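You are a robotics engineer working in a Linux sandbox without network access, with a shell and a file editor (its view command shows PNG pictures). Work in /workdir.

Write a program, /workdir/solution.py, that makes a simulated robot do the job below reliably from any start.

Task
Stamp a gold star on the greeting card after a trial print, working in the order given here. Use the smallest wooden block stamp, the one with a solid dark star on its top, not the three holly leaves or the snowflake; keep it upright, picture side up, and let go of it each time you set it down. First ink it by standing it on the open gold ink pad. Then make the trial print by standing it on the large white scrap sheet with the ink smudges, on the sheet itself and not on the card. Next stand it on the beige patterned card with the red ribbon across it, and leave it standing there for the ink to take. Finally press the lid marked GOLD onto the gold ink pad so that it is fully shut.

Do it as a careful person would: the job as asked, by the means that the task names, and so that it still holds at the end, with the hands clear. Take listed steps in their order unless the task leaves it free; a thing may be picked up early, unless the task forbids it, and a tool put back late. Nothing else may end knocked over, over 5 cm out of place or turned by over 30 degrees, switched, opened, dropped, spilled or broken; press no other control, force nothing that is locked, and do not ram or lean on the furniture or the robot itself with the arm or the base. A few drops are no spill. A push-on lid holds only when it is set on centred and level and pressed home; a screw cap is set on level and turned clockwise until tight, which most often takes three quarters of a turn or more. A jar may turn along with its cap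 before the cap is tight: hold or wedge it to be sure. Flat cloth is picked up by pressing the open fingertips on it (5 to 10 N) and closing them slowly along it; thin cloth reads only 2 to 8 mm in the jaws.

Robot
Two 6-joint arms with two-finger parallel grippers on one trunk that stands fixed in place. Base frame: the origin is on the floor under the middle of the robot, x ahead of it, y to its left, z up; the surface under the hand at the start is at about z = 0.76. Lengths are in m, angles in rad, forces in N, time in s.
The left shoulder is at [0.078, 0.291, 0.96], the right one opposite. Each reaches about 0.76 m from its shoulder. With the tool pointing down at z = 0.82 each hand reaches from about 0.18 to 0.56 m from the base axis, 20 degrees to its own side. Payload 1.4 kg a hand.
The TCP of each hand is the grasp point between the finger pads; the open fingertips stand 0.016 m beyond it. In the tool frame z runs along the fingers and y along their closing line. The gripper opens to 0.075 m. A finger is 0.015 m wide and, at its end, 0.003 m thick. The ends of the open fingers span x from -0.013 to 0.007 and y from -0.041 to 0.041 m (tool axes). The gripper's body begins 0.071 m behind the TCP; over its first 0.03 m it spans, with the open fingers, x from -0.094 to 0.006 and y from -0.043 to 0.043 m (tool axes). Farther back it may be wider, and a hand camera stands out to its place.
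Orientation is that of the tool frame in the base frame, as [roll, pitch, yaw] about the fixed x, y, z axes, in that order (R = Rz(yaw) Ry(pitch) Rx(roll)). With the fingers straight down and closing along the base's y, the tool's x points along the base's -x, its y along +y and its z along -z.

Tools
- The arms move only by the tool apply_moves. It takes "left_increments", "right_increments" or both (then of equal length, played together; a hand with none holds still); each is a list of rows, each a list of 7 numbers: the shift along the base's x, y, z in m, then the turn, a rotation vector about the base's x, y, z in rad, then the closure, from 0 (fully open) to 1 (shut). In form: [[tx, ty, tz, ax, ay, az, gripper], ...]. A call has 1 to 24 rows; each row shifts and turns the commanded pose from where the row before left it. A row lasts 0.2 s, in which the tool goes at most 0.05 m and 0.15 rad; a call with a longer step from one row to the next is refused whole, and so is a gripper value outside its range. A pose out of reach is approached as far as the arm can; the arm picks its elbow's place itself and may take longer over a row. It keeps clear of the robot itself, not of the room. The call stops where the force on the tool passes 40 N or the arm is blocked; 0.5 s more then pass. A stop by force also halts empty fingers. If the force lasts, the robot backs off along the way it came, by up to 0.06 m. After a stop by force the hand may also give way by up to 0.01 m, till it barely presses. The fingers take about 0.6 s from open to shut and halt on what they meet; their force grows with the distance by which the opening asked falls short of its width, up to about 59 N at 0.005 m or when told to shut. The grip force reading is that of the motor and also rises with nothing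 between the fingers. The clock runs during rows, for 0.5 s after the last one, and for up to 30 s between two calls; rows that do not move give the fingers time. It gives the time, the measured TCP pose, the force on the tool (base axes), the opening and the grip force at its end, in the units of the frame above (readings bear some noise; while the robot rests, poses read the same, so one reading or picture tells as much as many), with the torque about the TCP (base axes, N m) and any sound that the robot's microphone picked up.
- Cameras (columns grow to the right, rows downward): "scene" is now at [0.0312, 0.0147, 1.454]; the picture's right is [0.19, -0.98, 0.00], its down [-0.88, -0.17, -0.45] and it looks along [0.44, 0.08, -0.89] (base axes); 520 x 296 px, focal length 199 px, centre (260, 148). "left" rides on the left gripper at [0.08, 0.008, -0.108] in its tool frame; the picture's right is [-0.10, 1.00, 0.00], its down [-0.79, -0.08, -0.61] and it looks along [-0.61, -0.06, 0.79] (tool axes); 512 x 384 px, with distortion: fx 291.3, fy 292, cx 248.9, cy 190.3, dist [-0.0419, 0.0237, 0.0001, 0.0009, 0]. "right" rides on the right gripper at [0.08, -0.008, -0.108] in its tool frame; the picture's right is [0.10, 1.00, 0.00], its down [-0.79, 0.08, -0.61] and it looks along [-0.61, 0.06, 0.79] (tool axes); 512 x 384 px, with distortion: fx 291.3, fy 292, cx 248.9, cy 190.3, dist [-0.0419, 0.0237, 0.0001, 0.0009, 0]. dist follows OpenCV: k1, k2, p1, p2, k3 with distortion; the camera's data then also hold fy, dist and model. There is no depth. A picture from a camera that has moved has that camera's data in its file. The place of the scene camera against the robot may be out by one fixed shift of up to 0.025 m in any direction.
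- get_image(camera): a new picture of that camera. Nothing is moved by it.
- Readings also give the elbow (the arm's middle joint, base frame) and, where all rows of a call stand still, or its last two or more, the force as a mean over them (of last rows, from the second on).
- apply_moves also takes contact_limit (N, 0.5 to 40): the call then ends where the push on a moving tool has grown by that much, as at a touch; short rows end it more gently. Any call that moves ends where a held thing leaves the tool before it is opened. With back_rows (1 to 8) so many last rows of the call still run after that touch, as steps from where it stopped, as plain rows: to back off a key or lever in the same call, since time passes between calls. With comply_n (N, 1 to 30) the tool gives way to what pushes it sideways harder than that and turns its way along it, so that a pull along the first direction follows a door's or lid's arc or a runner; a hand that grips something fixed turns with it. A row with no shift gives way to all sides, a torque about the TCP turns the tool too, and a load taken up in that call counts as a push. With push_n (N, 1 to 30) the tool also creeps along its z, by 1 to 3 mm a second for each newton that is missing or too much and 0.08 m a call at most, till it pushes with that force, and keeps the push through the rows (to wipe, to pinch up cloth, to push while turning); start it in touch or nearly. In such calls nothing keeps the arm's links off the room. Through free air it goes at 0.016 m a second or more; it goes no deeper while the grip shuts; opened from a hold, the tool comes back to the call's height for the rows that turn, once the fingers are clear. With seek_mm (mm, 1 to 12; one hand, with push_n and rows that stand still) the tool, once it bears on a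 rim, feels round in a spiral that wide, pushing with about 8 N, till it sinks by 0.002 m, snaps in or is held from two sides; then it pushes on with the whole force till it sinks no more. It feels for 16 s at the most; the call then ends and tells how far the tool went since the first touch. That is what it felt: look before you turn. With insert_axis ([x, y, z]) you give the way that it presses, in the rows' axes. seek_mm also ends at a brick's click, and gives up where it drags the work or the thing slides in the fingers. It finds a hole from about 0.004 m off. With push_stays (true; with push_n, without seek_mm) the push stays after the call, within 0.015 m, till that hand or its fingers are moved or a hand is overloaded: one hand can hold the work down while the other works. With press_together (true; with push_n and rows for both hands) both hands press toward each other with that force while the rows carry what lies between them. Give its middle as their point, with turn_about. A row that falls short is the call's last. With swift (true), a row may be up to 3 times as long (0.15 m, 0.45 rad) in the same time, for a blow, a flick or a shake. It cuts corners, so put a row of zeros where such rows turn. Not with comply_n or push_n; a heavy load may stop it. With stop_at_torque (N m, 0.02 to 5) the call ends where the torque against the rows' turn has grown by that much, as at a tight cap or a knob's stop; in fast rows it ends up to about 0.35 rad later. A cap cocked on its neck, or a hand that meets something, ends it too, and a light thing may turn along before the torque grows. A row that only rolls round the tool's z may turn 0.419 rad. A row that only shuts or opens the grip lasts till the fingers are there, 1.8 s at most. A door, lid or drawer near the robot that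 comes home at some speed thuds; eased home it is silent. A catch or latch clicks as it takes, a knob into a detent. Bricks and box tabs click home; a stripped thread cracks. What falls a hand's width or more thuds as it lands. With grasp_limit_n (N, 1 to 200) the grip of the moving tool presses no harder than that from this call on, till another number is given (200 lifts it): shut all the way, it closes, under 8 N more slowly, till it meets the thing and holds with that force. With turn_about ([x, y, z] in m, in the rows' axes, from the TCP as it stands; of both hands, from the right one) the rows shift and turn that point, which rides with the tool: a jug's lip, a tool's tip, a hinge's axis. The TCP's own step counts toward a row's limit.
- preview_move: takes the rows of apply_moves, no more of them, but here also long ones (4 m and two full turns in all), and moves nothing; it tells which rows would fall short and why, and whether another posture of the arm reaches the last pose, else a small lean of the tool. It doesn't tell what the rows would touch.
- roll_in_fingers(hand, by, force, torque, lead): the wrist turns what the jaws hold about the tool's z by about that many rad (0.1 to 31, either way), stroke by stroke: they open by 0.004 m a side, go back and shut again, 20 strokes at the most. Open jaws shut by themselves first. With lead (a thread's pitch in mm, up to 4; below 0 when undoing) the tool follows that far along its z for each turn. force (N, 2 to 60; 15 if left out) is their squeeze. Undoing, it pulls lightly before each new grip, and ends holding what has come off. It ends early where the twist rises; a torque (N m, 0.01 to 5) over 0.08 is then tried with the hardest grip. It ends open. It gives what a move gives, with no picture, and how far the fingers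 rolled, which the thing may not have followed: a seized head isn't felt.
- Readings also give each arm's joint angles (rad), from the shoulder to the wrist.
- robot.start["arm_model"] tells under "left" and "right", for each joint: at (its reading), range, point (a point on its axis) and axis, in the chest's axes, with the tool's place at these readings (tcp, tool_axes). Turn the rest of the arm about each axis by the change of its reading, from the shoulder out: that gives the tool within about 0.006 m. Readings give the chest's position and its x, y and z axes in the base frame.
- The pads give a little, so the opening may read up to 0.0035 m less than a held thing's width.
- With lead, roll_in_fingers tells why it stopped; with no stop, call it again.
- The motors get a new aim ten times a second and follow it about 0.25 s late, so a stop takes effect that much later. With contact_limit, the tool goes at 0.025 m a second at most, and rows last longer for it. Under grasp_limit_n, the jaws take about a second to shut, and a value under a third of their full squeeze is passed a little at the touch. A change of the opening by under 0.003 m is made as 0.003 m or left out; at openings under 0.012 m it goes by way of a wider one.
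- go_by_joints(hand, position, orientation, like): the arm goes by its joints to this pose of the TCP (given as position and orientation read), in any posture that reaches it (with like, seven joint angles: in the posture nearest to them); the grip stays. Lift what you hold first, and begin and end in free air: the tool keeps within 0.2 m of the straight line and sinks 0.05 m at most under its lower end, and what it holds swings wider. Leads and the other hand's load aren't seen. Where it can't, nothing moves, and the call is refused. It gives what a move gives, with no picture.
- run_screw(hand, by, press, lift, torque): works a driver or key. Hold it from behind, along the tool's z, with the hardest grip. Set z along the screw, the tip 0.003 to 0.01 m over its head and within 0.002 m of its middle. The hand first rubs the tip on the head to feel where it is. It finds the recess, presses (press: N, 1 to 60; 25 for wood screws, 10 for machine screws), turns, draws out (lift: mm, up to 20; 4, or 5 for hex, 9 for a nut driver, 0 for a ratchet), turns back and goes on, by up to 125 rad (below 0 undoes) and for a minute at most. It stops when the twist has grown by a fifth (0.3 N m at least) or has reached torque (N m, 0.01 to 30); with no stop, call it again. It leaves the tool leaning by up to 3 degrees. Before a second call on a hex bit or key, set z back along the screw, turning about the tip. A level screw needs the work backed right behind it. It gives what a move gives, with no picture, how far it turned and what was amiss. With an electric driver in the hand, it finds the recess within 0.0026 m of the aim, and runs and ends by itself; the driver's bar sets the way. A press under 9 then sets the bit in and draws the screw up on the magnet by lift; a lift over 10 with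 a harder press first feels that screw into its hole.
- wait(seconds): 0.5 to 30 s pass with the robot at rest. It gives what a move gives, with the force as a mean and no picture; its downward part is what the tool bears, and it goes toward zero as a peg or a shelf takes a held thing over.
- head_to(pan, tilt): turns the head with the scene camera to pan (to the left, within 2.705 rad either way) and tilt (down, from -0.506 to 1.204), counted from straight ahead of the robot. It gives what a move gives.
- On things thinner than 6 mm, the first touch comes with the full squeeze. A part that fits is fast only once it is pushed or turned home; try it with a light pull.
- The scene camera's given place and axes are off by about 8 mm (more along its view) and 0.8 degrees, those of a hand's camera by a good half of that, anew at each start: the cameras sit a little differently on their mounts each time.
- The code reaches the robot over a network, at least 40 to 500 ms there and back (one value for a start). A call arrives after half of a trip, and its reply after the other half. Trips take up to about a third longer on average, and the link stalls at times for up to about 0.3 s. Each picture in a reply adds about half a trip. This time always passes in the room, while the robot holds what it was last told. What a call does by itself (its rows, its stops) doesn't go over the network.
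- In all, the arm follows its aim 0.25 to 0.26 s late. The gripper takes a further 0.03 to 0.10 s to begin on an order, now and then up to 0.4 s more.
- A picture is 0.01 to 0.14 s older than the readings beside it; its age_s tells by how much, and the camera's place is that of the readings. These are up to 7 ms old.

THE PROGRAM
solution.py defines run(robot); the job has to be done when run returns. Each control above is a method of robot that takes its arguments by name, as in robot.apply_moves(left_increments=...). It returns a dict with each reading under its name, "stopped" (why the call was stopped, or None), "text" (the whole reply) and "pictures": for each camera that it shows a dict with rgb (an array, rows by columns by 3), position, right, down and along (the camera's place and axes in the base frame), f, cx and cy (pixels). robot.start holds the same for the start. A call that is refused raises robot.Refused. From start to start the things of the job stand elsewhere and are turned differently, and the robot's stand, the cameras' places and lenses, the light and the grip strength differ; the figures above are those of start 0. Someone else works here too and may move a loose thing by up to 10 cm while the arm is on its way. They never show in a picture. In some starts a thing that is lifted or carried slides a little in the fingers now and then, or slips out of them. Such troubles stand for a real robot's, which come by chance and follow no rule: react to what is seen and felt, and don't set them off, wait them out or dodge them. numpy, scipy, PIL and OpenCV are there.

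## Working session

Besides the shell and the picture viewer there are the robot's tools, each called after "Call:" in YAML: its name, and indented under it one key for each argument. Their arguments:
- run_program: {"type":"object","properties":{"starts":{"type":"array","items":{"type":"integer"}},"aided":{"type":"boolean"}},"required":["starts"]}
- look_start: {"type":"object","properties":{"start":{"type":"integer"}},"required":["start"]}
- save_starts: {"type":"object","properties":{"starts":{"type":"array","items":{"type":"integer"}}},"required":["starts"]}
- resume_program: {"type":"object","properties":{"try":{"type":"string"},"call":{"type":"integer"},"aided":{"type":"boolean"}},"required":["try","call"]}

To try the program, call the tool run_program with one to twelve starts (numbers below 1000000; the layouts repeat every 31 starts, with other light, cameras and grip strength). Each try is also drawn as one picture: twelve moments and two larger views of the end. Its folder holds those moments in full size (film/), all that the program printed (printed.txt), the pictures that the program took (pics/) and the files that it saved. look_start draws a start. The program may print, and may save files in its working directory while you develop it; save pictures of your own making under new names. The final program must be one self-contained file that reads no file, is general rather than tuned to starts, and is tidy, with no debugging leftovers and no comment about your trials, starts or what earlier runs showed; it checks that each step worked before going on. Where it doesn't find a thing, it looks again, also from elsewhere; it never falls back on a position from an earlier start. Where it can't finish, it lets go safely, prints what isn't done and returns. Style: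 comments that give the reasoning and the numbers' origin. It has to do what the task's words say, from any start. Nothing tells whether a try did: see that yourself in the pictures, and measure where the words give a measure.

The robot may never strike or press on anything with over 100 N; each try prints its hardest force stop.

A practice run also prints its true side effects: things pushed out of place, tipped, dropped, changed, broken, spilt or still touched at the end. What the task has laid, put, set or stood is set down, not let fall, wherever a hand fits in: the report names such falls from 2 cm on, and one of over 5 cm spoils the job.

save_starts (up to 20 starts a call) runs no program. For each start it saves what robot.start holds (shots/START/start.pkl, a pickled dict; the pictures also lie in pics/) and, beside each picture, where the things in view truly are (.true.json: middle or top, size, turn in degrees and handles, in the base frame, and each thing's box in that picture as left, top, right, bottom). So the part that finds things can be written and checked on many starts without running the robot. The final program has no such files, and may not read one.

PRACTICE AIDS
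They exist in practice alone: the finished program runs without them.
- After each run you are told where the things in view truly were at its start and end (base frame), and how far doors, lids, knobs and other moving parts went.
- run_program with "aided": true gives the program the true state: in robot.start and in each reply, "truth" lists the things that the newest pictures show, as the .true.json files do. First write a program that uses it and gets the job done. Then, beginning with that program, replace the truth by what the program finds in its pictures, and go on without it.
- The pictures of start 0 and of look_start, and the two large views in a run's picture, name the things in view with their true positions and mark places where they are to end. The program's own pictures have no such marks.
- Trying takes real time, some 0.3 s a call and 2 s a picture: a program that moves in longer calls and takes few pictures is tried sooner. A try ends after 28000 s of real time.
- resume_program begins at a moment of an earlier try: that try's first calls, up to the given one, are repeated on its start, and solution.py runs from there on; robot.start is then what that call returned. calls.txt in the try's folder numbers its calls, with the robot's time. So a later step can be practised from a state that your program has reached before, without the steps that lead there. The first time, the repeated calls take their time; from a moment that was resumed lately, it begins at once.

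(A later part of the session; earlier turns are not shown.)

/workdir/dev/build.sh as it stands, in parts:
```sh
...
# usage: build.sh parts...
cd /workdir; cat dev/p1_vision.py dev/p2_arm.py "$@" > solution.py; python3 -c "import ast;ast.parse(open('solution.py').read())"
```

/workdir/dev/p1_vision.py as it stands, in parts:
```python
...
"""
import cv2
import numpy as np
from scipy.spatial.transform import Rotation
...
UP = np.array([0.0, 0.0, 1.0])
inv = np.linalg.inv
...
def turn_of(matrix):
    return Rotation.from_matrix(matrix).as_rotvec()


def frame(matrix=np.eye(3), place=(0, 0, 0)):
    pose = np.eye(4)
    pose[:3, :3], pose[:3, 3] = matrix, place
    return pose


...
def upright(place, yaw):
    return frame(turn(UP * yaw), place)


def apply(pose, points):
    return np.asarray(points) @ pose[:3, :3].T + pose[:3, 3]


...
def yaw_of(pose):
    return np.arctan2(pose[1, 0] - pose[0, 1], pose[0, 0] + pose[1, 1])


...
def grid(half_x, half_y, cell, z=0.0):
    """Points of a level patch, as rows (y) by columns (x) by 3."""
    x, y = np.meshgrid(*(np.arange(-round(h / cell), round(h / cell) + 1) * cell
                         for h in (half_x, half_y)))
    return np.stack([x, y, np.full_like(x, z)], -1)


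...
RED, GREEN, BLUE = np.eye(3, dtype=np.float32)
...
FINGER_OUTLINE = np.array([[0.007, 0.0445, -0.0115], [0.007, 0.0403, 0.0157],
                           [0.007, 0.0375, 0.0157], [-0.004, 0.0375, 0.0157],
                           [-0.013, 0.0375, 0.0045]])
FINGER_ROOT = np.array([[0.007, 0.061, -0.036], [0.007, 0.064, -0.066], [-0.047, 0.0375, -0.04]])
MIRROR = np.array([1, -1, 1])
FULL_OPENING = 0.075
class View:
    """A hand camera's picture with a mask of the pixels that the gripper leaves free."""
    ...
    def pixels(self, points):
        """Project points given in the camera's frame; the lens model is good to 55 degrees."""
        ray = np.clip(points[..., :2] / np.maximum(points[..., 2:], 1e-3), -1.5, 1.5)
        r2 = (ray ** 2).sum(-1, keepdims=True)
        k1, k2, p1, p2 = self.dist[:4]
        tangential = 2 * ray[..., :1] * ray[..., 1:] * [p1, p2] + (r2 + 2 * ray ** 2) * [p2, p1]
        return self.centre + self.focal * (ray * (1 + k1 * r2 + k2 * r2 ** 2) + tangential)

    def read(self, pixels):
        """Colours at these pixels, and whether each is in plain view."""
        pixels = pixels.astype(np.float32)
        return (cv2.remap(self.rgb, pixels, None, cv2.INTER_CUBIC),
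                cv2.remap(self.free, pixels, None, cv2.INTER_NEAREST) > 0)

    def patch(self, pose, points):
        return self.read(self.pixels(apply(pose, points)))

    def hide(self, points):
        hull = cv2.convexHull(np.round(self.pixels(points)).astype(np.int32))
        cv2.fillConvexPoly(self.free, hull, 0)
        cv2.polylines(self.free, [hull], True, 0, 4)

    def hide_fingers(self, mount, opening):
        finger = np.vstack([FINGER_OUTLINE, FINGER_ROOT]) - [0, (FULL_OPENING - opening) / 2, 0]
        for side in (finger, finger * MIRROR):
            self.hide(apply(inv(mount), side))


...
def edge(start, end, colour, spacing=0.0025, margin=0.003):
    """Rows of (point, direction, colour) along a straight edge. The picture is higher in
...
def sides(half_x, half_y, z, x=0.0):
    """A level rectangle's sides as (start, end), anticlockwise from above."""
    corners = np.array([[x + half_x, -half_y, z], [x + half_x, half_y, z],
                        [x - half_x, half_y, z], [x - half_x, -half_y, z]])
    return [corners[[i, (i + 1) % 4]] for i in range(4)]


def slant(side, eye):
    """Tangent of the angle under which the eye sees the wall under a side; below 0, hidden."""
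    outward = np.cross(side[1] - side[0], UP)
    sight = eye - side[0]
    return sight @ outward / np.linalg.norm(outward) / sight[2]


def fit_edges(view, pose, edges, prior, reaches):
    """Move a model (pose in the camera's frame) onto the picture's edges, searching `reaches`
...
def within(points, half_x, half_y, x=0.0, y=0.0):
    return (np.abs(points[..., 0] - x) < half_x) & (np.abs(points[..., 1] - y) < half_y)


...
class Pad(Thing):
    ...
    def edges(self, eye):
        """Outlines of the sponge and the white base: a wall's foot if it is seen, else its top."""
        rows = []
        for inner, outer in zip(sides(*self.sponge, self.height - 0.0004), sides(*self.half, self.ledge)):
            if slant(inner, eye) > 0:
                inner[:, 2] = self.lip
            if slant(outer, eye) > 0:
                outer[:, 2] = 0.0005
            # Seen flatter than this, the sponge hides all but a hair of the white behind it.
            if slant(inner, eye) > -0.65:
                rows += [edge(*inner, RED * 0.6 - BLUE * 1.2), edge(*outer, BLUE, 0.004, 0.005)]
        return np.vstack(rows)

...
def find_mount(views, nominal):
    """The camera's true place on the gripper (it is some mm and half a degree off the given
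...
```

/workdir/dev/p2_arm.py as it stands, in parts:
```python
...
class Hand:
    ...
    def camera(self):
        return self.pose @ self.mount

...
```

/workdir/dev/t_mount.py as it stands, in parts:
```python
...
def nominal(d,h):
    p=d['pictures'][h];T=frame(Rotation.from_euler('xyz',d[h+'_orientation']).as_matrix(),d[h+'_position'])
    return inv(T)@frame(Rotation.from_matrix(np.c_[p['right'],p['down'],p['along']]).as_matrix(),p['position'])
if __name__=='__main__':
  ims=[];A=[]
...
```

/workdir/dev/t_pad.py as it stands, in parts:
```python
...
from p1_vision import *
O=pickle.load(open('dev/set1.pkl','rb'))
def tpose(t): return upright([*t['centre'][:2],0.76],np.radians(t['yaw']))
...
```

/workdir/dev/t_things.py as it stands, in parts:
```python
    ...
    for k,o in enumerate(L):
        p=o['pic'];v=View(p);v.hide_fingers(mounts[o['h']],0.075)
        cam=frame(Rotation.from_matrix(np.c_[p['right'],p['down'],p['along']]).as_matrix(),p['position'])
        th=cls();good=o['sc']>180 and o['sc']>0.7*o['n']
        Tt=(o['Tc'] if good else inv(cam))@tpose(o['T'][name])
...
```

Call:
run_program:
  starts: [15]

```text
start 15: the program ran to its end; ended at 301 s after 297 calls; force stops 0; side effects: none; picture: runs/007_start15/film.png
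truly, at the start (base frame, m): star stamp middle [0.577, -0.158, 0.772], turned -114.0 degrees; gold ink pad middle [0.557, -0.079, 0.768], turned -3.0 degrees; scrap card sheet middle [0.454, 0.146, 0.76], turned 88.0 degrees; acetate card front middle [0.455, 0.181, 0.761], turned 43.0 degrees; brown ink pad lid middle [0.4, -0.415, 0.773], turned 178.0 degrees; brown ink pad middle [0.4, -0.415, 0.768], turned 178.0 degrees; embossing machine crank middle [0.575, -0.456, 0.906], turned to 0.0 degrees (shut 0.0, open 360.0); red ink pad lid middle [0.385, -0.32, 0.773], turned 92.0 degrees; red ink pad middle [0.385, -0.32, 0.768], turned 92.0 degrees; embossing machine roller middle [0.575, -0.595, 0.824], turned to 0.0 degrees (shut 0.0, open 360.0); embossing machine middle [0.575, -0.595, 0.849], turned 90.0 degrees; navy eraser block middle [0.407, 0.37, 0.77], turned 76.0 degrees; white foam tape roll middle [0.436, 0.381, 0.782], turned 77.0 degrees; gold ink pad lid middle [0.42, -0.07, 0.766], turned 90.0 degrees; clear plastic tray middle [0.48, 0.387, 0.775], turned 76.0 degrees; grey sanding block middle [0.519, 0.37, 0.78], turned 78.0 degrees
truly, at the end (base frame, m): star stamp middle [0.577, -0.158, 0.772], turned -114.0 degrees; gold ink pad middle [0.557, -0.079, 0.768], turned -3.0 degrees; scrap card sheet middle [0.454, 0.146, 0.76], turned 88.0 degrees; acetate card front middle [0.455, 0.181, 0.761], turned 43.0 degrees; gold ink pad lid middle [0.42, -0.07, 0.766], turned 90.0 degrees; square stamp block middle [0.66, -0.065, 0.766], turned 81.0 degrees; snowflake stamp middle [0.665, -0.15, 0.772], turned 102.0 degrees; holly stamp middle [0.64, 0.03, 0.772], turned 90.0 degrees; stamping platform lid middle [0.62, -0.29, 0.78],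 turned to -0.2 degrees (shut 0.0, open 115.0); greeting cling stamp middle [0.625, -0.29, 0.775], turned 90.0 degrees; stamping platform middle [0.62, -0.29, 0.772], turned 90.0 degrees; green ink pad middle [0.745, -0.045, 0.768], turned 96.0 degrees; red ink pad lid middle [0.385, -0.32, 0.773], turned 92.0 degrees; navy eraser block middle [0.407, 0.37, 0.77], turned 76.0 degrees; white foam tape roll middle [0.436, 0.381, 0.782], turned 77.0 degrees; green ink pad lid middle [0.76, -0.155, 0.766], turned 86.0 degrees
truly, parts that move: embossing machine crank turns from 0 (shut) to 360 (open) degrees: 0 at the start, 0 to 0 on the way, 0 at the end; embossing machine roller turns from 0 (shut) to 360 (open) degrees: 0 at the start, 0 to 0 on the way, 0 at the end; seal press lever turns from 24 (shut) to 0 (open) degrees: 24 at the start, 24 to 24 on the way, 24 at the end; stamping platform lid turns from 0 (shut) to 115 (open) degrees: -0.2 at the start, -0.2 to -0.2 on the way, -0.2 at the end
```

```bash
cd /workdir && python3 - <<'E'
import pickle,numpy as np,cv2
out=pickle.load(open('runs/007_start15/out.pkl','rb'))
ims=[]
cols=[(0,0,255),(0,150,0),(255,0,0),(200,0,200),(0,160,220),(150,150,0)]
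for j,o in out.items():
    im=np.full((330,500,3),255,np.uint8)
    x=np.arange(len(o))*10+10
    f=lambda v:np.c_[x,165-v*4000].astype(np.int32)
    for g in range(-40,41,10): cv2.line(im,(0,165-g*4),(500,165-g*4),(225,225,225))
    cv2.polylines(im,[f(o[:,0])],False,(0,0,0))
    for k in range(6): cv2.polylines(im,[f(o[:,1+k])],False,cols[k],2 if k==j else 1)
    ims.append(im)
cv2.imwrite('view/a.png',np.vstack([np.hstack(ims[:3]),np.hstack(ims[3:])]))
E
```

```text
(no output)
```

View /workdir/view/a.png

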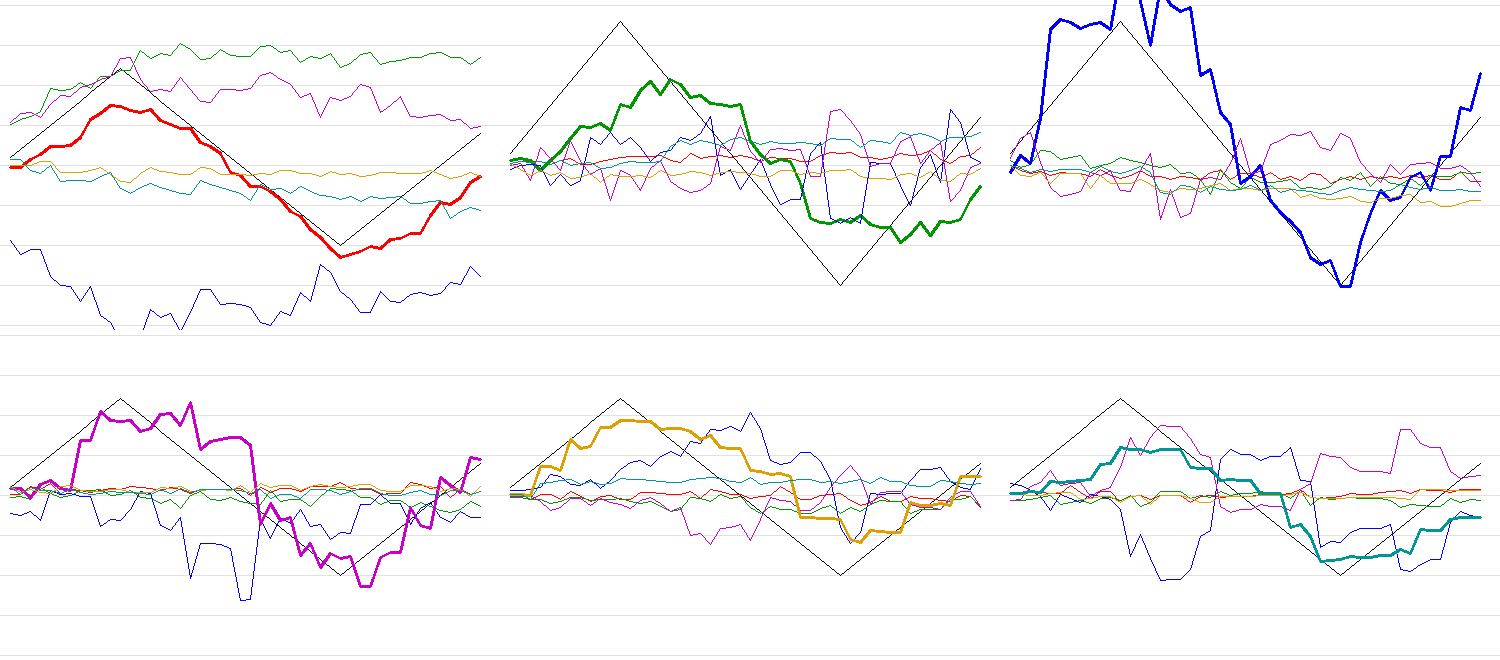

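```bash
cd /workdir && cat > dev/t_col.py <<'E'
import sys,pickle,time; sys.path.insert(0,'dev')
from p1_vision import *
np.set_printoptions(precision=2,suppress=True,linewidth=170)
O=pickle.load(open('dev/set1.pkl','rb'))
def tpose(t): return upright([*t['centre'][:2],0.76],np.radians(t['yaw']))
ims=[]
for s,L in O.items():
    A={'paper':[],'card':[],'table':[]}
    for k,o in enumerate(L):
        if not(o['sc']>180 and o['sc']>0.7*o['n']): continue
        v=View(o['pic']);v.free[150:]=0
        S=tpose(o['T']['scrap card sheet']);C=tpose(o['T']['acetate card front'])
        P=apply(S,grid(0.19,0.16,0.004));rgb,fr=v.patch(o['Tc'],P)
        fr&=apply(o['Tc'],P)[...,2]>0.05
        s_,c_=apply(inv(S),P),apply(inv(C),P)
        br=rgb[...,2]/np.maximum(rgb[...,0],1)
        for n,m in[('paper',within(s_,.132,.1)&~within(c_,.066,.068)),('card',within(c_,.052,.054)),('table',~within(s_,.147,.115)&within(s_,.16,.125))]:
            if (m&fr).sum()>100: A[n].append(np.r_[np.percentile(br[m&fr],[2,50,80]),np.percentile(rgb[m&fr][:,2],[2,50])])
    print(s,*[(n,np.min(a,0).round(2).tolist(),np.max(a,0)[:3].round(2).tolist()) for n,a in A.items() if a])
    for k in (3,11):
        im=L[k]['pic']['rgb'];f=cv2.GaussianBlur(im.astype(np.float32),(0,0),1)
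        m=(f[...,2]>0.9*f[...,0])&(f[...,2]>50)
        o=im[...,::-1].copy();o[m]=o[m]//2+np.array([0,120,0],np.uint8);ims.append(cv2.resize(o,None,fx=.7,fy=.7))
cv2.imwrite('view/a.png',np.vstack([np.hstack(ims[i:i+4]) for i in range(0,16,4)]))
E
python3 dev/t_col.py
```

```text
0 ('paper', [0.98, 1.04, 1.09, 110.02, 138.51], [1.18, 1.2, 1.22]) ('card', [0.32, 0.63, 0.69, 29.44, 67.86], [0.63, 0.77, 0.82]) ('table', [0.31, 0.55, 0.69, 9.03, 36.53], [0.67, 0.83, 1.0])
1 ('paper', [0.87, 1.02, 1.03, 109.62, 156.46], [1.2, 1.24, 1.26]) ('card', [0.33, 0.62, 0.67, 36.34, 90.1], [0.38, 0.76, 0.83]) ('table', [0.33, 0.5, 0.64, 10.08, 26.1], [0.64, 0.69, 0.71])
2 ('paper', [0.95, 1.03, 1.04, 117.8, 152.31], [1.1, 1.19, 1.21]) ('card', [0.32, 0.61, 0.66, 35.08, 71.81], [0.41, 0.74, 0.79]) ('table', [0.37, 0.51, 0.59, 10.87, 23.06], [0.61, 0.73, 0.77])
4 ('paper', [1.01, 1.16, 1.18, 113.24, 148.67], [1.17, 1.22, 1.25]) ('card', [0.35, 0.71, 0.78, 34.49, 82.69], [0.44, 0.76, 0.81]) ('table', [0.33, 0.56, 0.66, 10.42, 29.14], [0.69, 0.77, 0.95])
5 ('paper', [1.0, 1.12, 1.13, 112.13, 142.09], [1.17, 1.21, 1.22]) ('card', [0.35, 0.68, 0.73, 37.9, 84.33], [0.48, 0.72, 0.77]) ('table', [0.39, 0.55, 0.64, 13.51, 37.82], [0.65, 0.72, 0.79])
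8 ('paper', [0.99, 1.1, 1.11, 110.08, 156.62], [1.1, 1.13, 1.15]) ('card', [0.34, 0.64, 0.69, 34.91, 85.49], [0.4, 0.7, 0.77]) ('table', [0.31, 0.43, 0.57, 11.89, 15.99], [0.68, 0.72, 0.75])
15 ('paper', [1.08, 1.13, 1.14, 147.13, 173.62], [1.13, 1.21, 1.22]) ('card', [0.4, 0.73, 0.8, 46.21, 103.52], [0.44, 0.76, 0.84]) ('table', [0.49, 0.58, 0.66, 22.7, 53.0], [0.71, 0.78, 0.8])
19 ('paper', [0.99, 1.1, 1.12, 103.2, 130.06], [1.16, 1.18, 1.19]) ('card', [0.34, 0.67, 0.73, 33.83, 72.8], [0.56, 0.7, 0.76]) ('table', [0.32, 0.54, 0.61, 7.94, 40.23], [0.59, 0.71, 0.77])
```

View /workdir/view/a.png

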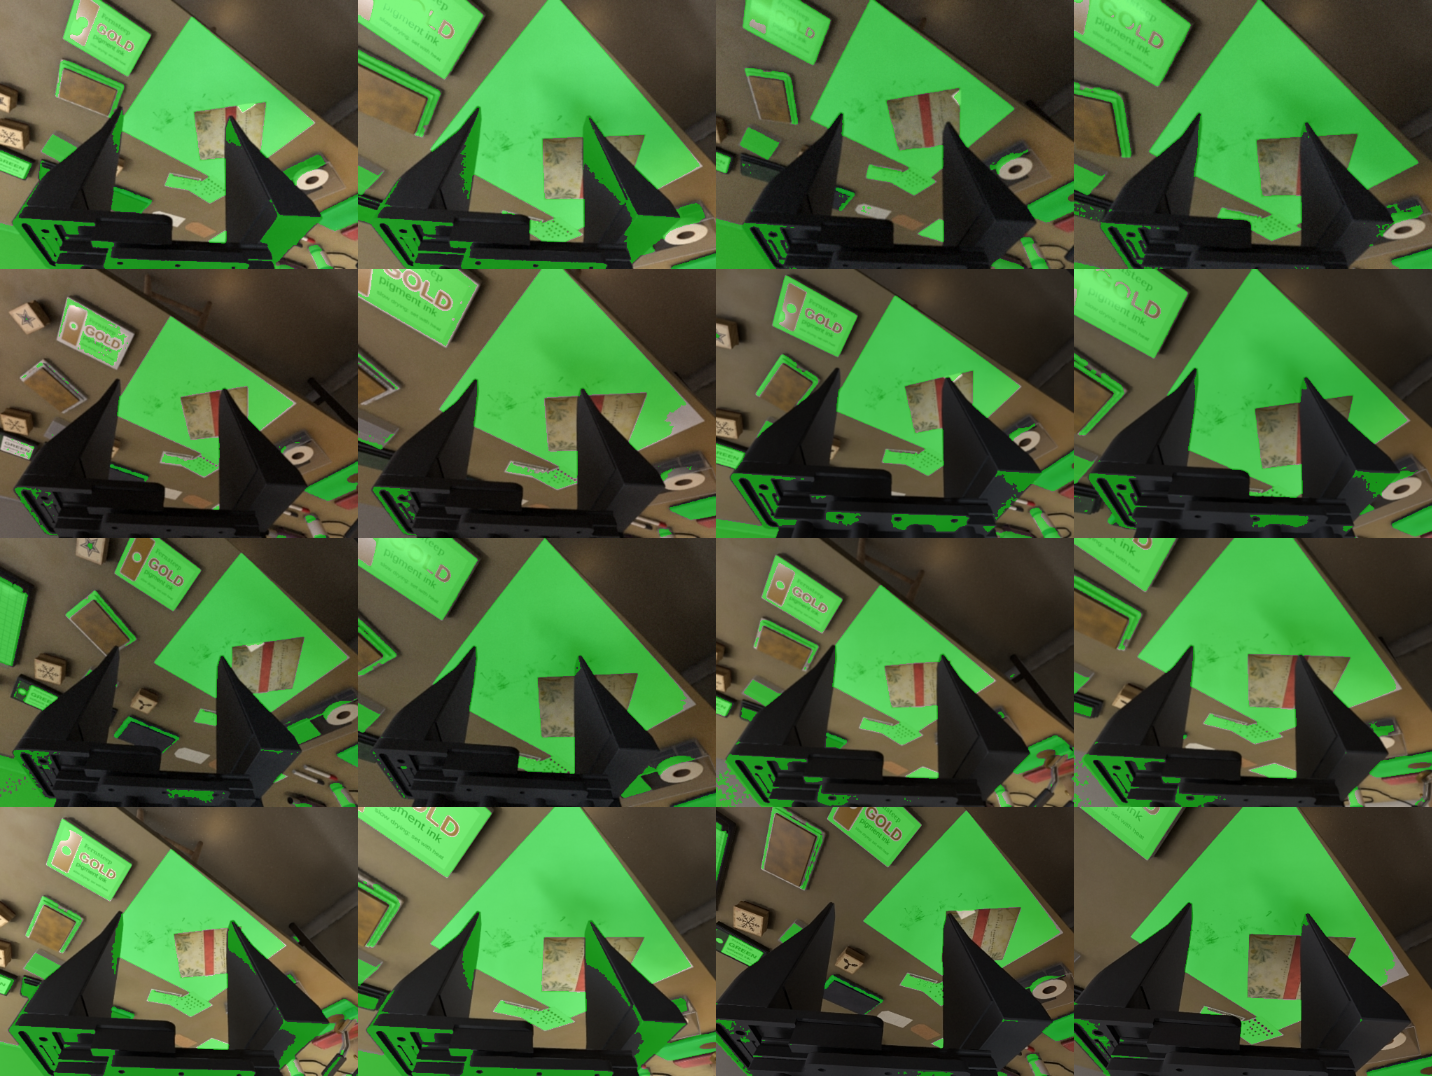

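```bash
cd /workdir && cp dev/p1_vision.py dev/p1_old.py && python3 - <<'E'
s=open('dev/p1_vision.py').read()
s=s.replace('import cv2\n','import copy\nimport itertools\n\nimport cv2\n',1)
s=s.replace('''    def hide(self, points):
        hull = cv2.convexHull(np.round(self.pixels(points)).astype(np.int32))
        cv2.fillConvexPoly(self.free, hull, 0)
        cv2.polylines(self.free, [hull], True, 0, 4)

    def hide_fingers(self, mount, opening):
        finger = np.vstack([FINGER_OUTLINE, FINGER_ROOT]) - [0, (FULL_OPENING - opening) / 2, 0]
        for side in (finger, finger * MIRROR):
            self.hide(apply(inv(mount), side))
''','''    def without(self, pose, corners):
        """This view less what a convex body in this pose hides."""
        view = copy.copy(self)
        view.free = self.free.copy()
        hull = cv2.convexHull(np.round(self.pixels(apply(pose, corners))).astype(np.int32))
        cv2.fillConvexPoly(view.free, hull, 0)
        cv2.polylines(view.free, [hull], True, 0, 4)
        return view

    def without_fingers(self, mount, opening):
        finger = np.vstack([FINGER_OUTLINE, FINGER_ROOT]) - [0, (FULL_OPENING - opening) / 2, 0]
        return self.without(inv(mount), finger).without(inv(mount), finger * MIRROR)
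''')
s=s.replace('''            # Seen flatter than this, the sponge hides all but a hair of the white behind it.
            if slant(inner, eye) > -0.65:
                rows += [edge(*inner, RED * 0.6 - BLUE * 1.2), edge(*outer, BLUE, 0.004, 0.005)]
''','''            rows.append(edge(*inner, RED * 0.6 - BLUE * 1.2))
            # Seen flatter than this, the sponge hides all but a hair of the white behind it.
            if slant(inner, eye) > -0.65:
                rows.append(edge(*outer, BLUE, 0.004, 0.005))
''')
open('dev/p1_vision.py','w').write(s)
s=open('dev/t_things.py').read()
s=s.replace("v=View(p);v.hide_fingers(mounts[o['h']],0.075)","v=View(p).without_fingers(mounts[o['h']],0.075)")
s=s.replace("for s,L in O.items():","for s,L in [(s,O[s]) for s in map(int,sys.argv[2].split(','))]:")
s=s.replace("        th=cls();","        if k in (0,12) or k>12 and key!='card': continue\n        th=cls();")
open('dev/t_things.py','w').write(s)
E
(timeout 500 python3 dev/t_things.py pad 1,2,4,15,19,8 > /tmp/pad.txt &  timeout 500 python3 dev/t_things.py stamp 1,2,4,15,19,8 > /tmp/stamp.txt; wait); cut -c1-200 /tmp/pad.txt /tmp/stamp.txt
```

```text
pad 1 3 ERR vis 1.00 d 0.39 [ 10.5 -10.6 -16.8  -3.4  -1.    0.2] [0.78, 1.0, 0.44, 0.62] []
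pad 2 5 ERR vis 0.75 d 0.28 [ 10.2 -17.3 -20.9  -7.4   6.4  -2.8] [0.82, 0.83, 0.57, 0.73] []
pad 4 10 ERR vis 0.60 d 0.22 [ 1.1  2.4 -4.1  0.7 -2.4 -1.7] [0.8, 0.65, 0.63, 0.64] []
pad 15 4 MISS vis 0.90 d 0.25 [[0.35, 0.94], [0.68, 0.98], [0.37, 0.83], [0.46, 0.88]]
pad 15 5 ERR vis 0.69 d 0.23 [ 40.   67.2 -45.2  -4.6   1.3  88.2] [0.97, 0.63, 0.29, 0.63] []
pad 15 6 MISS vis 0.80 d 0.23 [[0.54, 0.54], [0.24, 0.9], [0.57, 0.64], [0.35, 0.99]]
pad 15 10 ERR vis 0.56 d 0.22 [ 3.3  0.8 -0.7  0.7 -4.5 -1.4] [0.74, 0.58, 0.61, 0.64] []
pad 19 4 ERR vis 0.57 d 0.26 [ 3.2 -1.7  2.3 -2.9 -6.2 -3.3] [0.84, 0.59, 0.62, 0.65] []
pad near 21 median [ 0.55 -0.15 -1.16 -0.75 -0.08 -0.07] mad [0.45 0.08 0.46 0.41 0.83 0.41] q  [[0.74, 0.8, 1.0], [0.58, 0.65, 1.0], [0.29, 0.54, 0.65], [0.63, 0.63, 0.74]]
pad far 26 median [ 2.28 -1.02 -3.42 -0.34 -0.12 -0.21] mad [2.27 2.16 2.58 1.43 0.84 0.32] q  [[0.78, 0.81, 1.0], [0.59, 0.67, 1.0], [0.34, 0.49, 0.63], [0.56, 0.62, 0.73]]
s/pic 1.9141708395697854
stamp 1 4 ERR vis 1.00 d 0.24 [-1.2  2.6 -5.4  0.6 -1.  -0.1] [0.97] [0.4699999988079071, 0.38999998569488525, 0.4000000059604645, 0.4399999976158142, 0.5799999833106995]
stamp 1 5 ERR vis 1.00 d 0.21 [-1.7  3.4 -6.2  0.5 -1.  -0.5] [0.96] [0.4000000059604645, 0.36000001430511475, 0.3700000047683716, 0.41999998688697815, 0.5]
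stamp 2 1 ERR vis 1.00 d 0.39 [  7.1   4.2 -14.6  -3.8   1.6   0.1] [0.97] [0.4300000071525574, 0.36000001430511475, 0.3700000047683716, 0.4099999964237213, 0.5]
stamp 2 2 ERR vis 1.00 d 0.33 [  5.9   1.8 -15.6  -3.3   0.8   0.4] [0.98] [0.4300000071525574, 0.3499999940395355, 0.36000001430511475, 0.41999998688697815, 0.5299999713897705]
stamp 2 4 ERR vis 1.00 d 0.24 [ 0.1  0.3 -2.8 -2.6  1.2  0.7] [0.98] [0.47999998927116394, 0.38999998569488525, 0.3799999952316284, 0.4399999976158142, 0.6200000047683716]
stamp 2 5 ERR vis 1.00 d 0.21 [ 0.3 -1.1  0.4 -2.6  0.4  0.8] [0.97] [0.4000000059604645, 0.3400000035762787, 0.3100000023841858, 0.36000001430511475, 0.5299999713897705]
stamp 4 1 ERR vis 1.00 d 0.39 [ -3.2  -9.6 -15.9   1.   -1.3  -0.9] [0.98] [0.41999998688697815, 0.5400000214576721, 0.4300000071525574, 0.3700000047683716, 0.36000001430511475]
stamp 4 2 ERR vis 0.97 d 0.33 [ -2.1  -4.2 -12.1   1.8  -3.6  -0.1] [0.97] [0.44999998807907104, 0.5199999809265137, 0.4399999976158142, 0.3700000047683716, 0.38999998569488525]
stamp 4 4 ERR vis 1.00 d 0.24 [ 2.5 -0.6 -4.9  2.8 -3.3  0.6] [0.98] [0.4300000071525574, 0.6100000143051147, 0.46000000834465027, 0.3700000047683716, 0.3799999952316284]
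stamp 4 5 ERR vis 1.00 d 0.20 [ 1.  -0.4 -2.2  2.8 -1.6  0.2] [0.97] [0.41999998688697815, 0.5799999833106995, 0.4000000059604645, 0.33000001311302185, 0.3400000035762787]
stamp 4 7 ERR vis 1.00 d 0.23 [ 1.8  1.6  2.9  3.  -3.1 -1.6] [0.96] [0.41999998688697815, 0.5600000023841858, 0.38999998569488525, 0.3100000023841858, 0.33000001311302185]
stamp 15 2 ERR vis 1.00 d 0.39 [ -6.   19.2 -22.4  -3.5  -2.1   0.2] [0.95] [0.3499999940395355, 0.3700000047683716, 0.38999998569488525, 0.41999998688697815, 0.3799999952316284]
stamp 15 4 ERR vis 1.00 d 0.21 [-7.3 -1.  -8.9 -6.  -0.8  2.4] [0.9] [0.3199999928474426, 0.33000001311302185, 0.4000000059604645, 0.41999998688697815, 0.3799999952316284]
stamp 15 5 ERR vis 1.00 d 0.18 [ -8.   -0.5  -6.2  -1.8   0.2 -16.7] [0.9] [0.36000001430511475, 0.3499999940395355, 0.36000001430511475, 0.3799999952316284, 0.3799999952316284]
stamp 8 2 ERR vis 1.00 d 0.42 [  2.9  19.9 -18.8  -1.6   1.8   1. ] [0.96] [0.4300000071525574, 0.4099999964237213, 0.4000000059604645, 0.4300000071525574, 0.5]
stamp near 11 median [ 0.28 -0.46 -3.38 -0.96 -0.81 -0.05] mad [2.31 0.87 3.   2.43 1.54 0.99] q  [[0.9, 0.9, 0.98]]
stamp far 10 median [  3.29   1.39 -13.35  -0.98   0.79   0.1 ] mad [4.76 6.17 3.94 3.41 1.87 0.44] q  [[0.95, 0.96, 0.98]]
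s/pic 1.9900032101255474
```

```bash
cd /workdir && python3 - <<'E'
import pickle,cv2,numpy as np
O=pickle.load(open('dev/set1.pkl','rb'))
ims=[O[s][k]['pic']['rgb'] for s,k in [(15,4),(15,5),(15,6),(2,5),(1,3),(19,4)]]
M=np.vstack([np.hstack(ims[:3]),np.hstack(ims[3:])])
cv2.imwrite('view/a.png',M[...,::-1])
E
```

```text
(no output)
```

View /workdir/view/a.png

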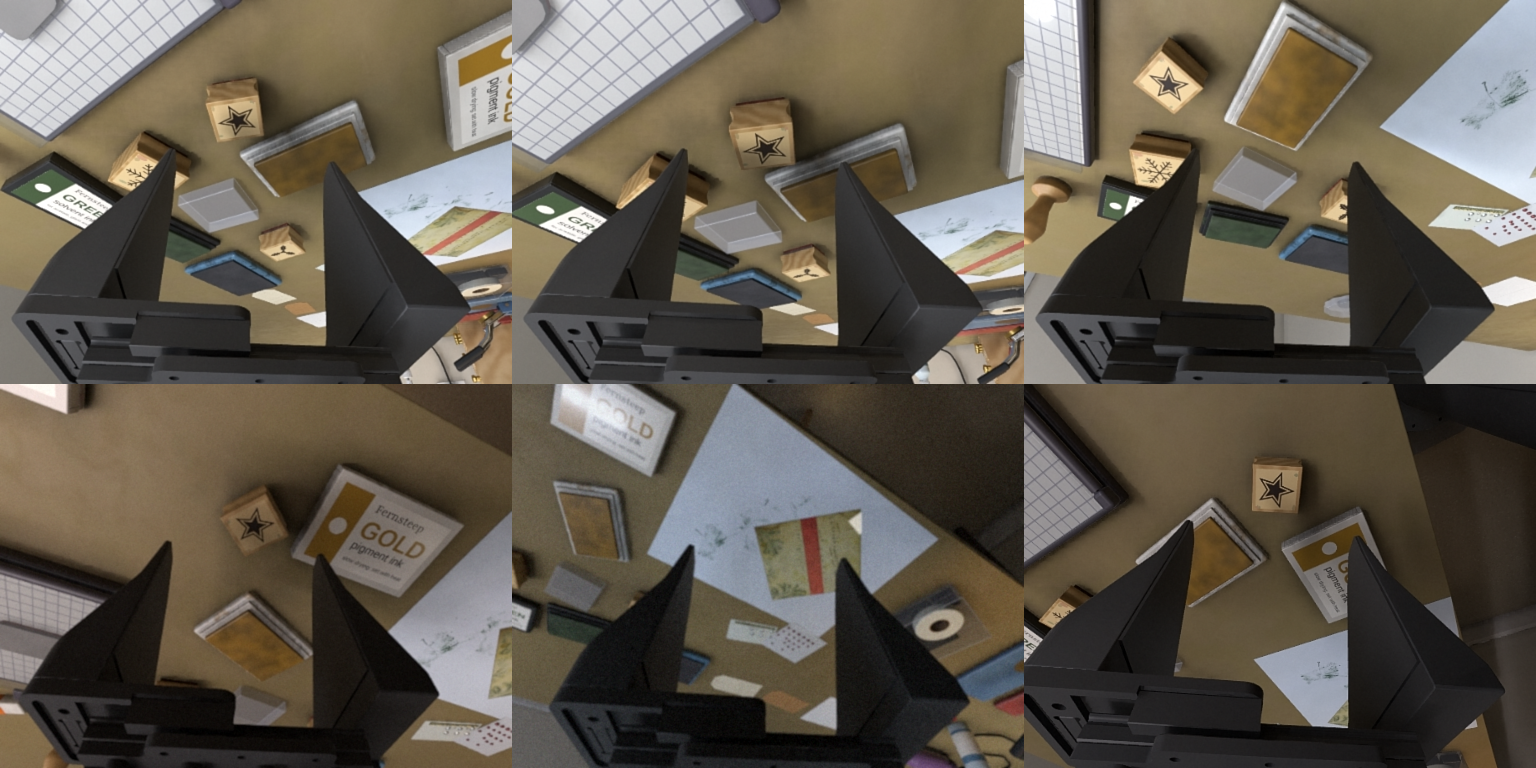

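```bash
cd /workdir && cat > dev/t_pad2.py <<'E'
import sys,pickle,time; sys.path.insert(0,'dev')
from p1_vision import *
from t_mount import nominal
cv2.setNumThreads(1)
np.set_printoptions(precision=2,suppress=True,linewidth=170)
O=pickle.load(open('dev/set1.pkl','rb'))
def tpose(t): return upright([*t['centre'][:2],0.76],np.radians(t['yaw']))
def mkprior(camera,foot,st,sz):
    return lambda p: np.r_[(p[:3,2]-camera[2,:3])/st,(inv(p)[2,3]-(camera[2,3]-foot))/sz]
D=[]
for s,L in O.items():
    o=L[1];m=find_mount([View(o['pic'])],nominal(dict(o['r'],pictures={'right':o['pic']}),'right'))
    for k in range(1,12):
        o=L[k]
        if not(o['sc']>180 and o['sc']>0.7*o['n']) or o['h']!='right': continue
        p=o['pic'];v=View(p).without_fingers(m,0.075)
        cam=frame(Rotation.from_matrix(np.c_[p['right'],p['down'],p['along']]).as_matrix(),p['position'])
        Tt=o['Tc']@tpose(o['T']['gold ink pad'])
        vis=v.patch(Tt,grid(.048,.034,0.002,.015))[1].mean()
        if vis>0.7: D.append((s,k,v,cam,Tt,vis))
if __name__=='__main__':
  print(len(D))
  def mk(ci,co,zi=0.012,zt=0.0151,zo=0.0005,zl=0.007):
    def edges(eye):
        rows=[]
        for inner,outer in zip(sides(.04,.026,zt),sides(.048,.034,zl)):
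            if slant(inner,eye)>0: inner[:,2]=zi
            if slant(outer,eye)>0: outer[:,2]=zo
            rows.append(edge(*inner,ci))
            if slant(inner,eye)>-0.65: rows.append(edge(*outer,co,0.004,0.005))
        return np.vstack(rows)
    return edges
  A=mk(RED*.6-BLUE*1.2,BLUE);B=mk(RED-BLUE,BLUE-RED);C=mk(RED*.8-BLUE*1.2,BLUE*1.2-RED*.8)
  for nm,st in[('A',[(A,(14,9,6,4,2.5,2))]),('B',[(B,(14,9,6,4,2.5,2))]),('C',[(C,(14,9,6,4,2.5,2))]),('BA',[(B,(14,9,6,4)),(A,(2.5,2))])]:
    E=[];rng=np.random.default_rng(0)
    for s,k,v,cam,Tt,vis in D:
        W=cam@Tt;c=cam[:3,3];top=apply(W,[0,0,.0155]);top=c+(top-c)*(c[2]-.7755)/(c[2]-top[2])
        p=inv(cam)@upright([*(top[:2]+rng.normal(0,.003,2)),.76],yaw_of(W)+rng.normal(0,.06))
        for e,r in st: p,met,seen=fit_edges(v,p,e,mkprior(cam,.76,.07,.015),r)
        d=inv(Tt)@p;E.append(np.r_[np.linalg.norm(Tt[:3,3]),d[:3,3]*1000,np.degrees(turn_of(d[:3,:3])),met])
    E=np.array(E)
    for n2,m in[('near',E[:,0]<0.25),('far',E[:,0]>=0.25)]:
        print(nm,n2,m.sum(),'med',np.median(E[m,1:],0),'p90',np.percentile(np.abs(E[m,1:7]),90,axis=0),'max',np.abs(E[m,1:7]).max(0),'met',E[m,7].min().round(2))
E
time python3 dev/t_pad2.py
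```

```text
59
A near 26 med [ 0.5  -0.15 -1.16 -0.69 -0.06 -0.06  0.94] p90 [1.57 1.18 1.98 2.58 1.01 0.6 ] max [5.56 5.96 8.9  4.11 5.77 2.53] met 0.65
A far 33 med [ 1.29 -0.5  -3.59 -0.25 -0.1  -0.2   0.87] p90 [6.81 4.04 8.24 2.23 1.28 0.82] max [23.57 17.23 22.86  7.34  7.18  3.59] met 0.6
B near 26 med [ 0.58 -0.15 -1.52 -0.36  0.3   0.05  0.87] p90 [2.06 1.54 2.69 2.28 1.5  0.61] max [13.35  6.74 10.05  8.72  1.74  2.06] met 0.67
B far 33 med [ 1.21 -0.76 -3.56 -0.39  0.37 -0.13  0.84] p90 [4.77 5.27 6.68 3.94 2.07 0.88] max [ 9.73  7.69 12.97  4.19  3.03  1.26] met 0.68
C near 26 med [ 0.5  -0.14 -1.33 -0.64  0.08  0.    0.94] p90 [1.87 1.19 2.48 1.69 1.02 0.44] max [13.36  5.98  8.98  4.91  2.15  0.77] met 0.7
C far 33 med [ 1.33 -0.57 -3.55 -0.25 -0.06 -0.18  0.88] p90 [7.14 4.3  8.05 1.99 1.32 0.84] max [21.78 15.51 21.11  5.85  6.66  3.95] met 0.63
BA near 26 med [ 0.48 -0.15 -1.22 -0.62  0.03  0.01  0.94] p90 [1.51 1.08 2.01 1.34 0.87 0.46] max [12.51  1.77  3.44  1.78  1.03  0.63] met 0.71
BA far 33 med [ 1.36 -0.5  -3.59 -0.26 -0.11 -0.18  0.87] p90 [5.38 3.98 7.46 1.87 1.28 0.71] max [24.16 14.68 23.46  3.07  7.39  2.94] met 0.62
real	0m29.484s
user	0m27.011s
sys	0m0.801s
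```

```bash
cd /workdir && cat > dev/t_pad3.py <<'E'
import sys; sys.path.insert(0,'dev')
from t_pad2 import *
R=[]
for s,k,v,cam,Tt,vis in D:
    eye=inv(Tt)[:3,3];d=np.linalg.norm(eye)
    if d>0.3: continue
    for kind,(hx,hy,z),col in[(0,(.04,.026,.0155),RED*.6-BLUE*1.2),(1,(.048,.034,0.007),BLUE)]:
        for i,sd in enumerate(sides(hx,hy,z)):
            rows=edge(*sd,col);out=np.cross(rows[0,3:6],UP);off=np.arange(-0.004,0.0071,0.0001)
            rgb,fr=v.patch(Tt,rows[:,None,:3]+off[:,None]*out)
            ok=fr.all(1)
            if ok.sum()<8: continue
            pr=cv2.GaussianBlur((rgb[ok]@col).mean(0)[None],(0,0),2)[0];g=-np.gradient(pr)
            R.append((kind,i%2,slant(sd,eye),off[np.argmax(g)]*1000,d))
R=np.array(R);ims=[]
for kind in(0,1):
    im=np.full((600,700,3),255,np.uint8)
    f=lambda x,y:(int(350+x*250),int(400-y*60))
    for y in range(-3,7): cv2.line(im,f(-2,y),f(2,y),(0,0,0) if y==0 else (220,220,220))
    for x in np.arange(-1.5,1.6,.25): cv2.line(im,f(x,-4),f(x,7),(0,0,0) if x==0 else (220,220,220))
    for r in R[R[:,0]==kind]: cv2.circle(im,f(r[2],r[3]),3,(0,0,255) if r[1] else (255,0,0),-1 if r[4]<0.22 else 1)
    ims.append(im)
cv2.imwrite('view/a.png',np.hstack(ims))
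E
python3 dev/t_pad3.py
```

```text
(no output)
```

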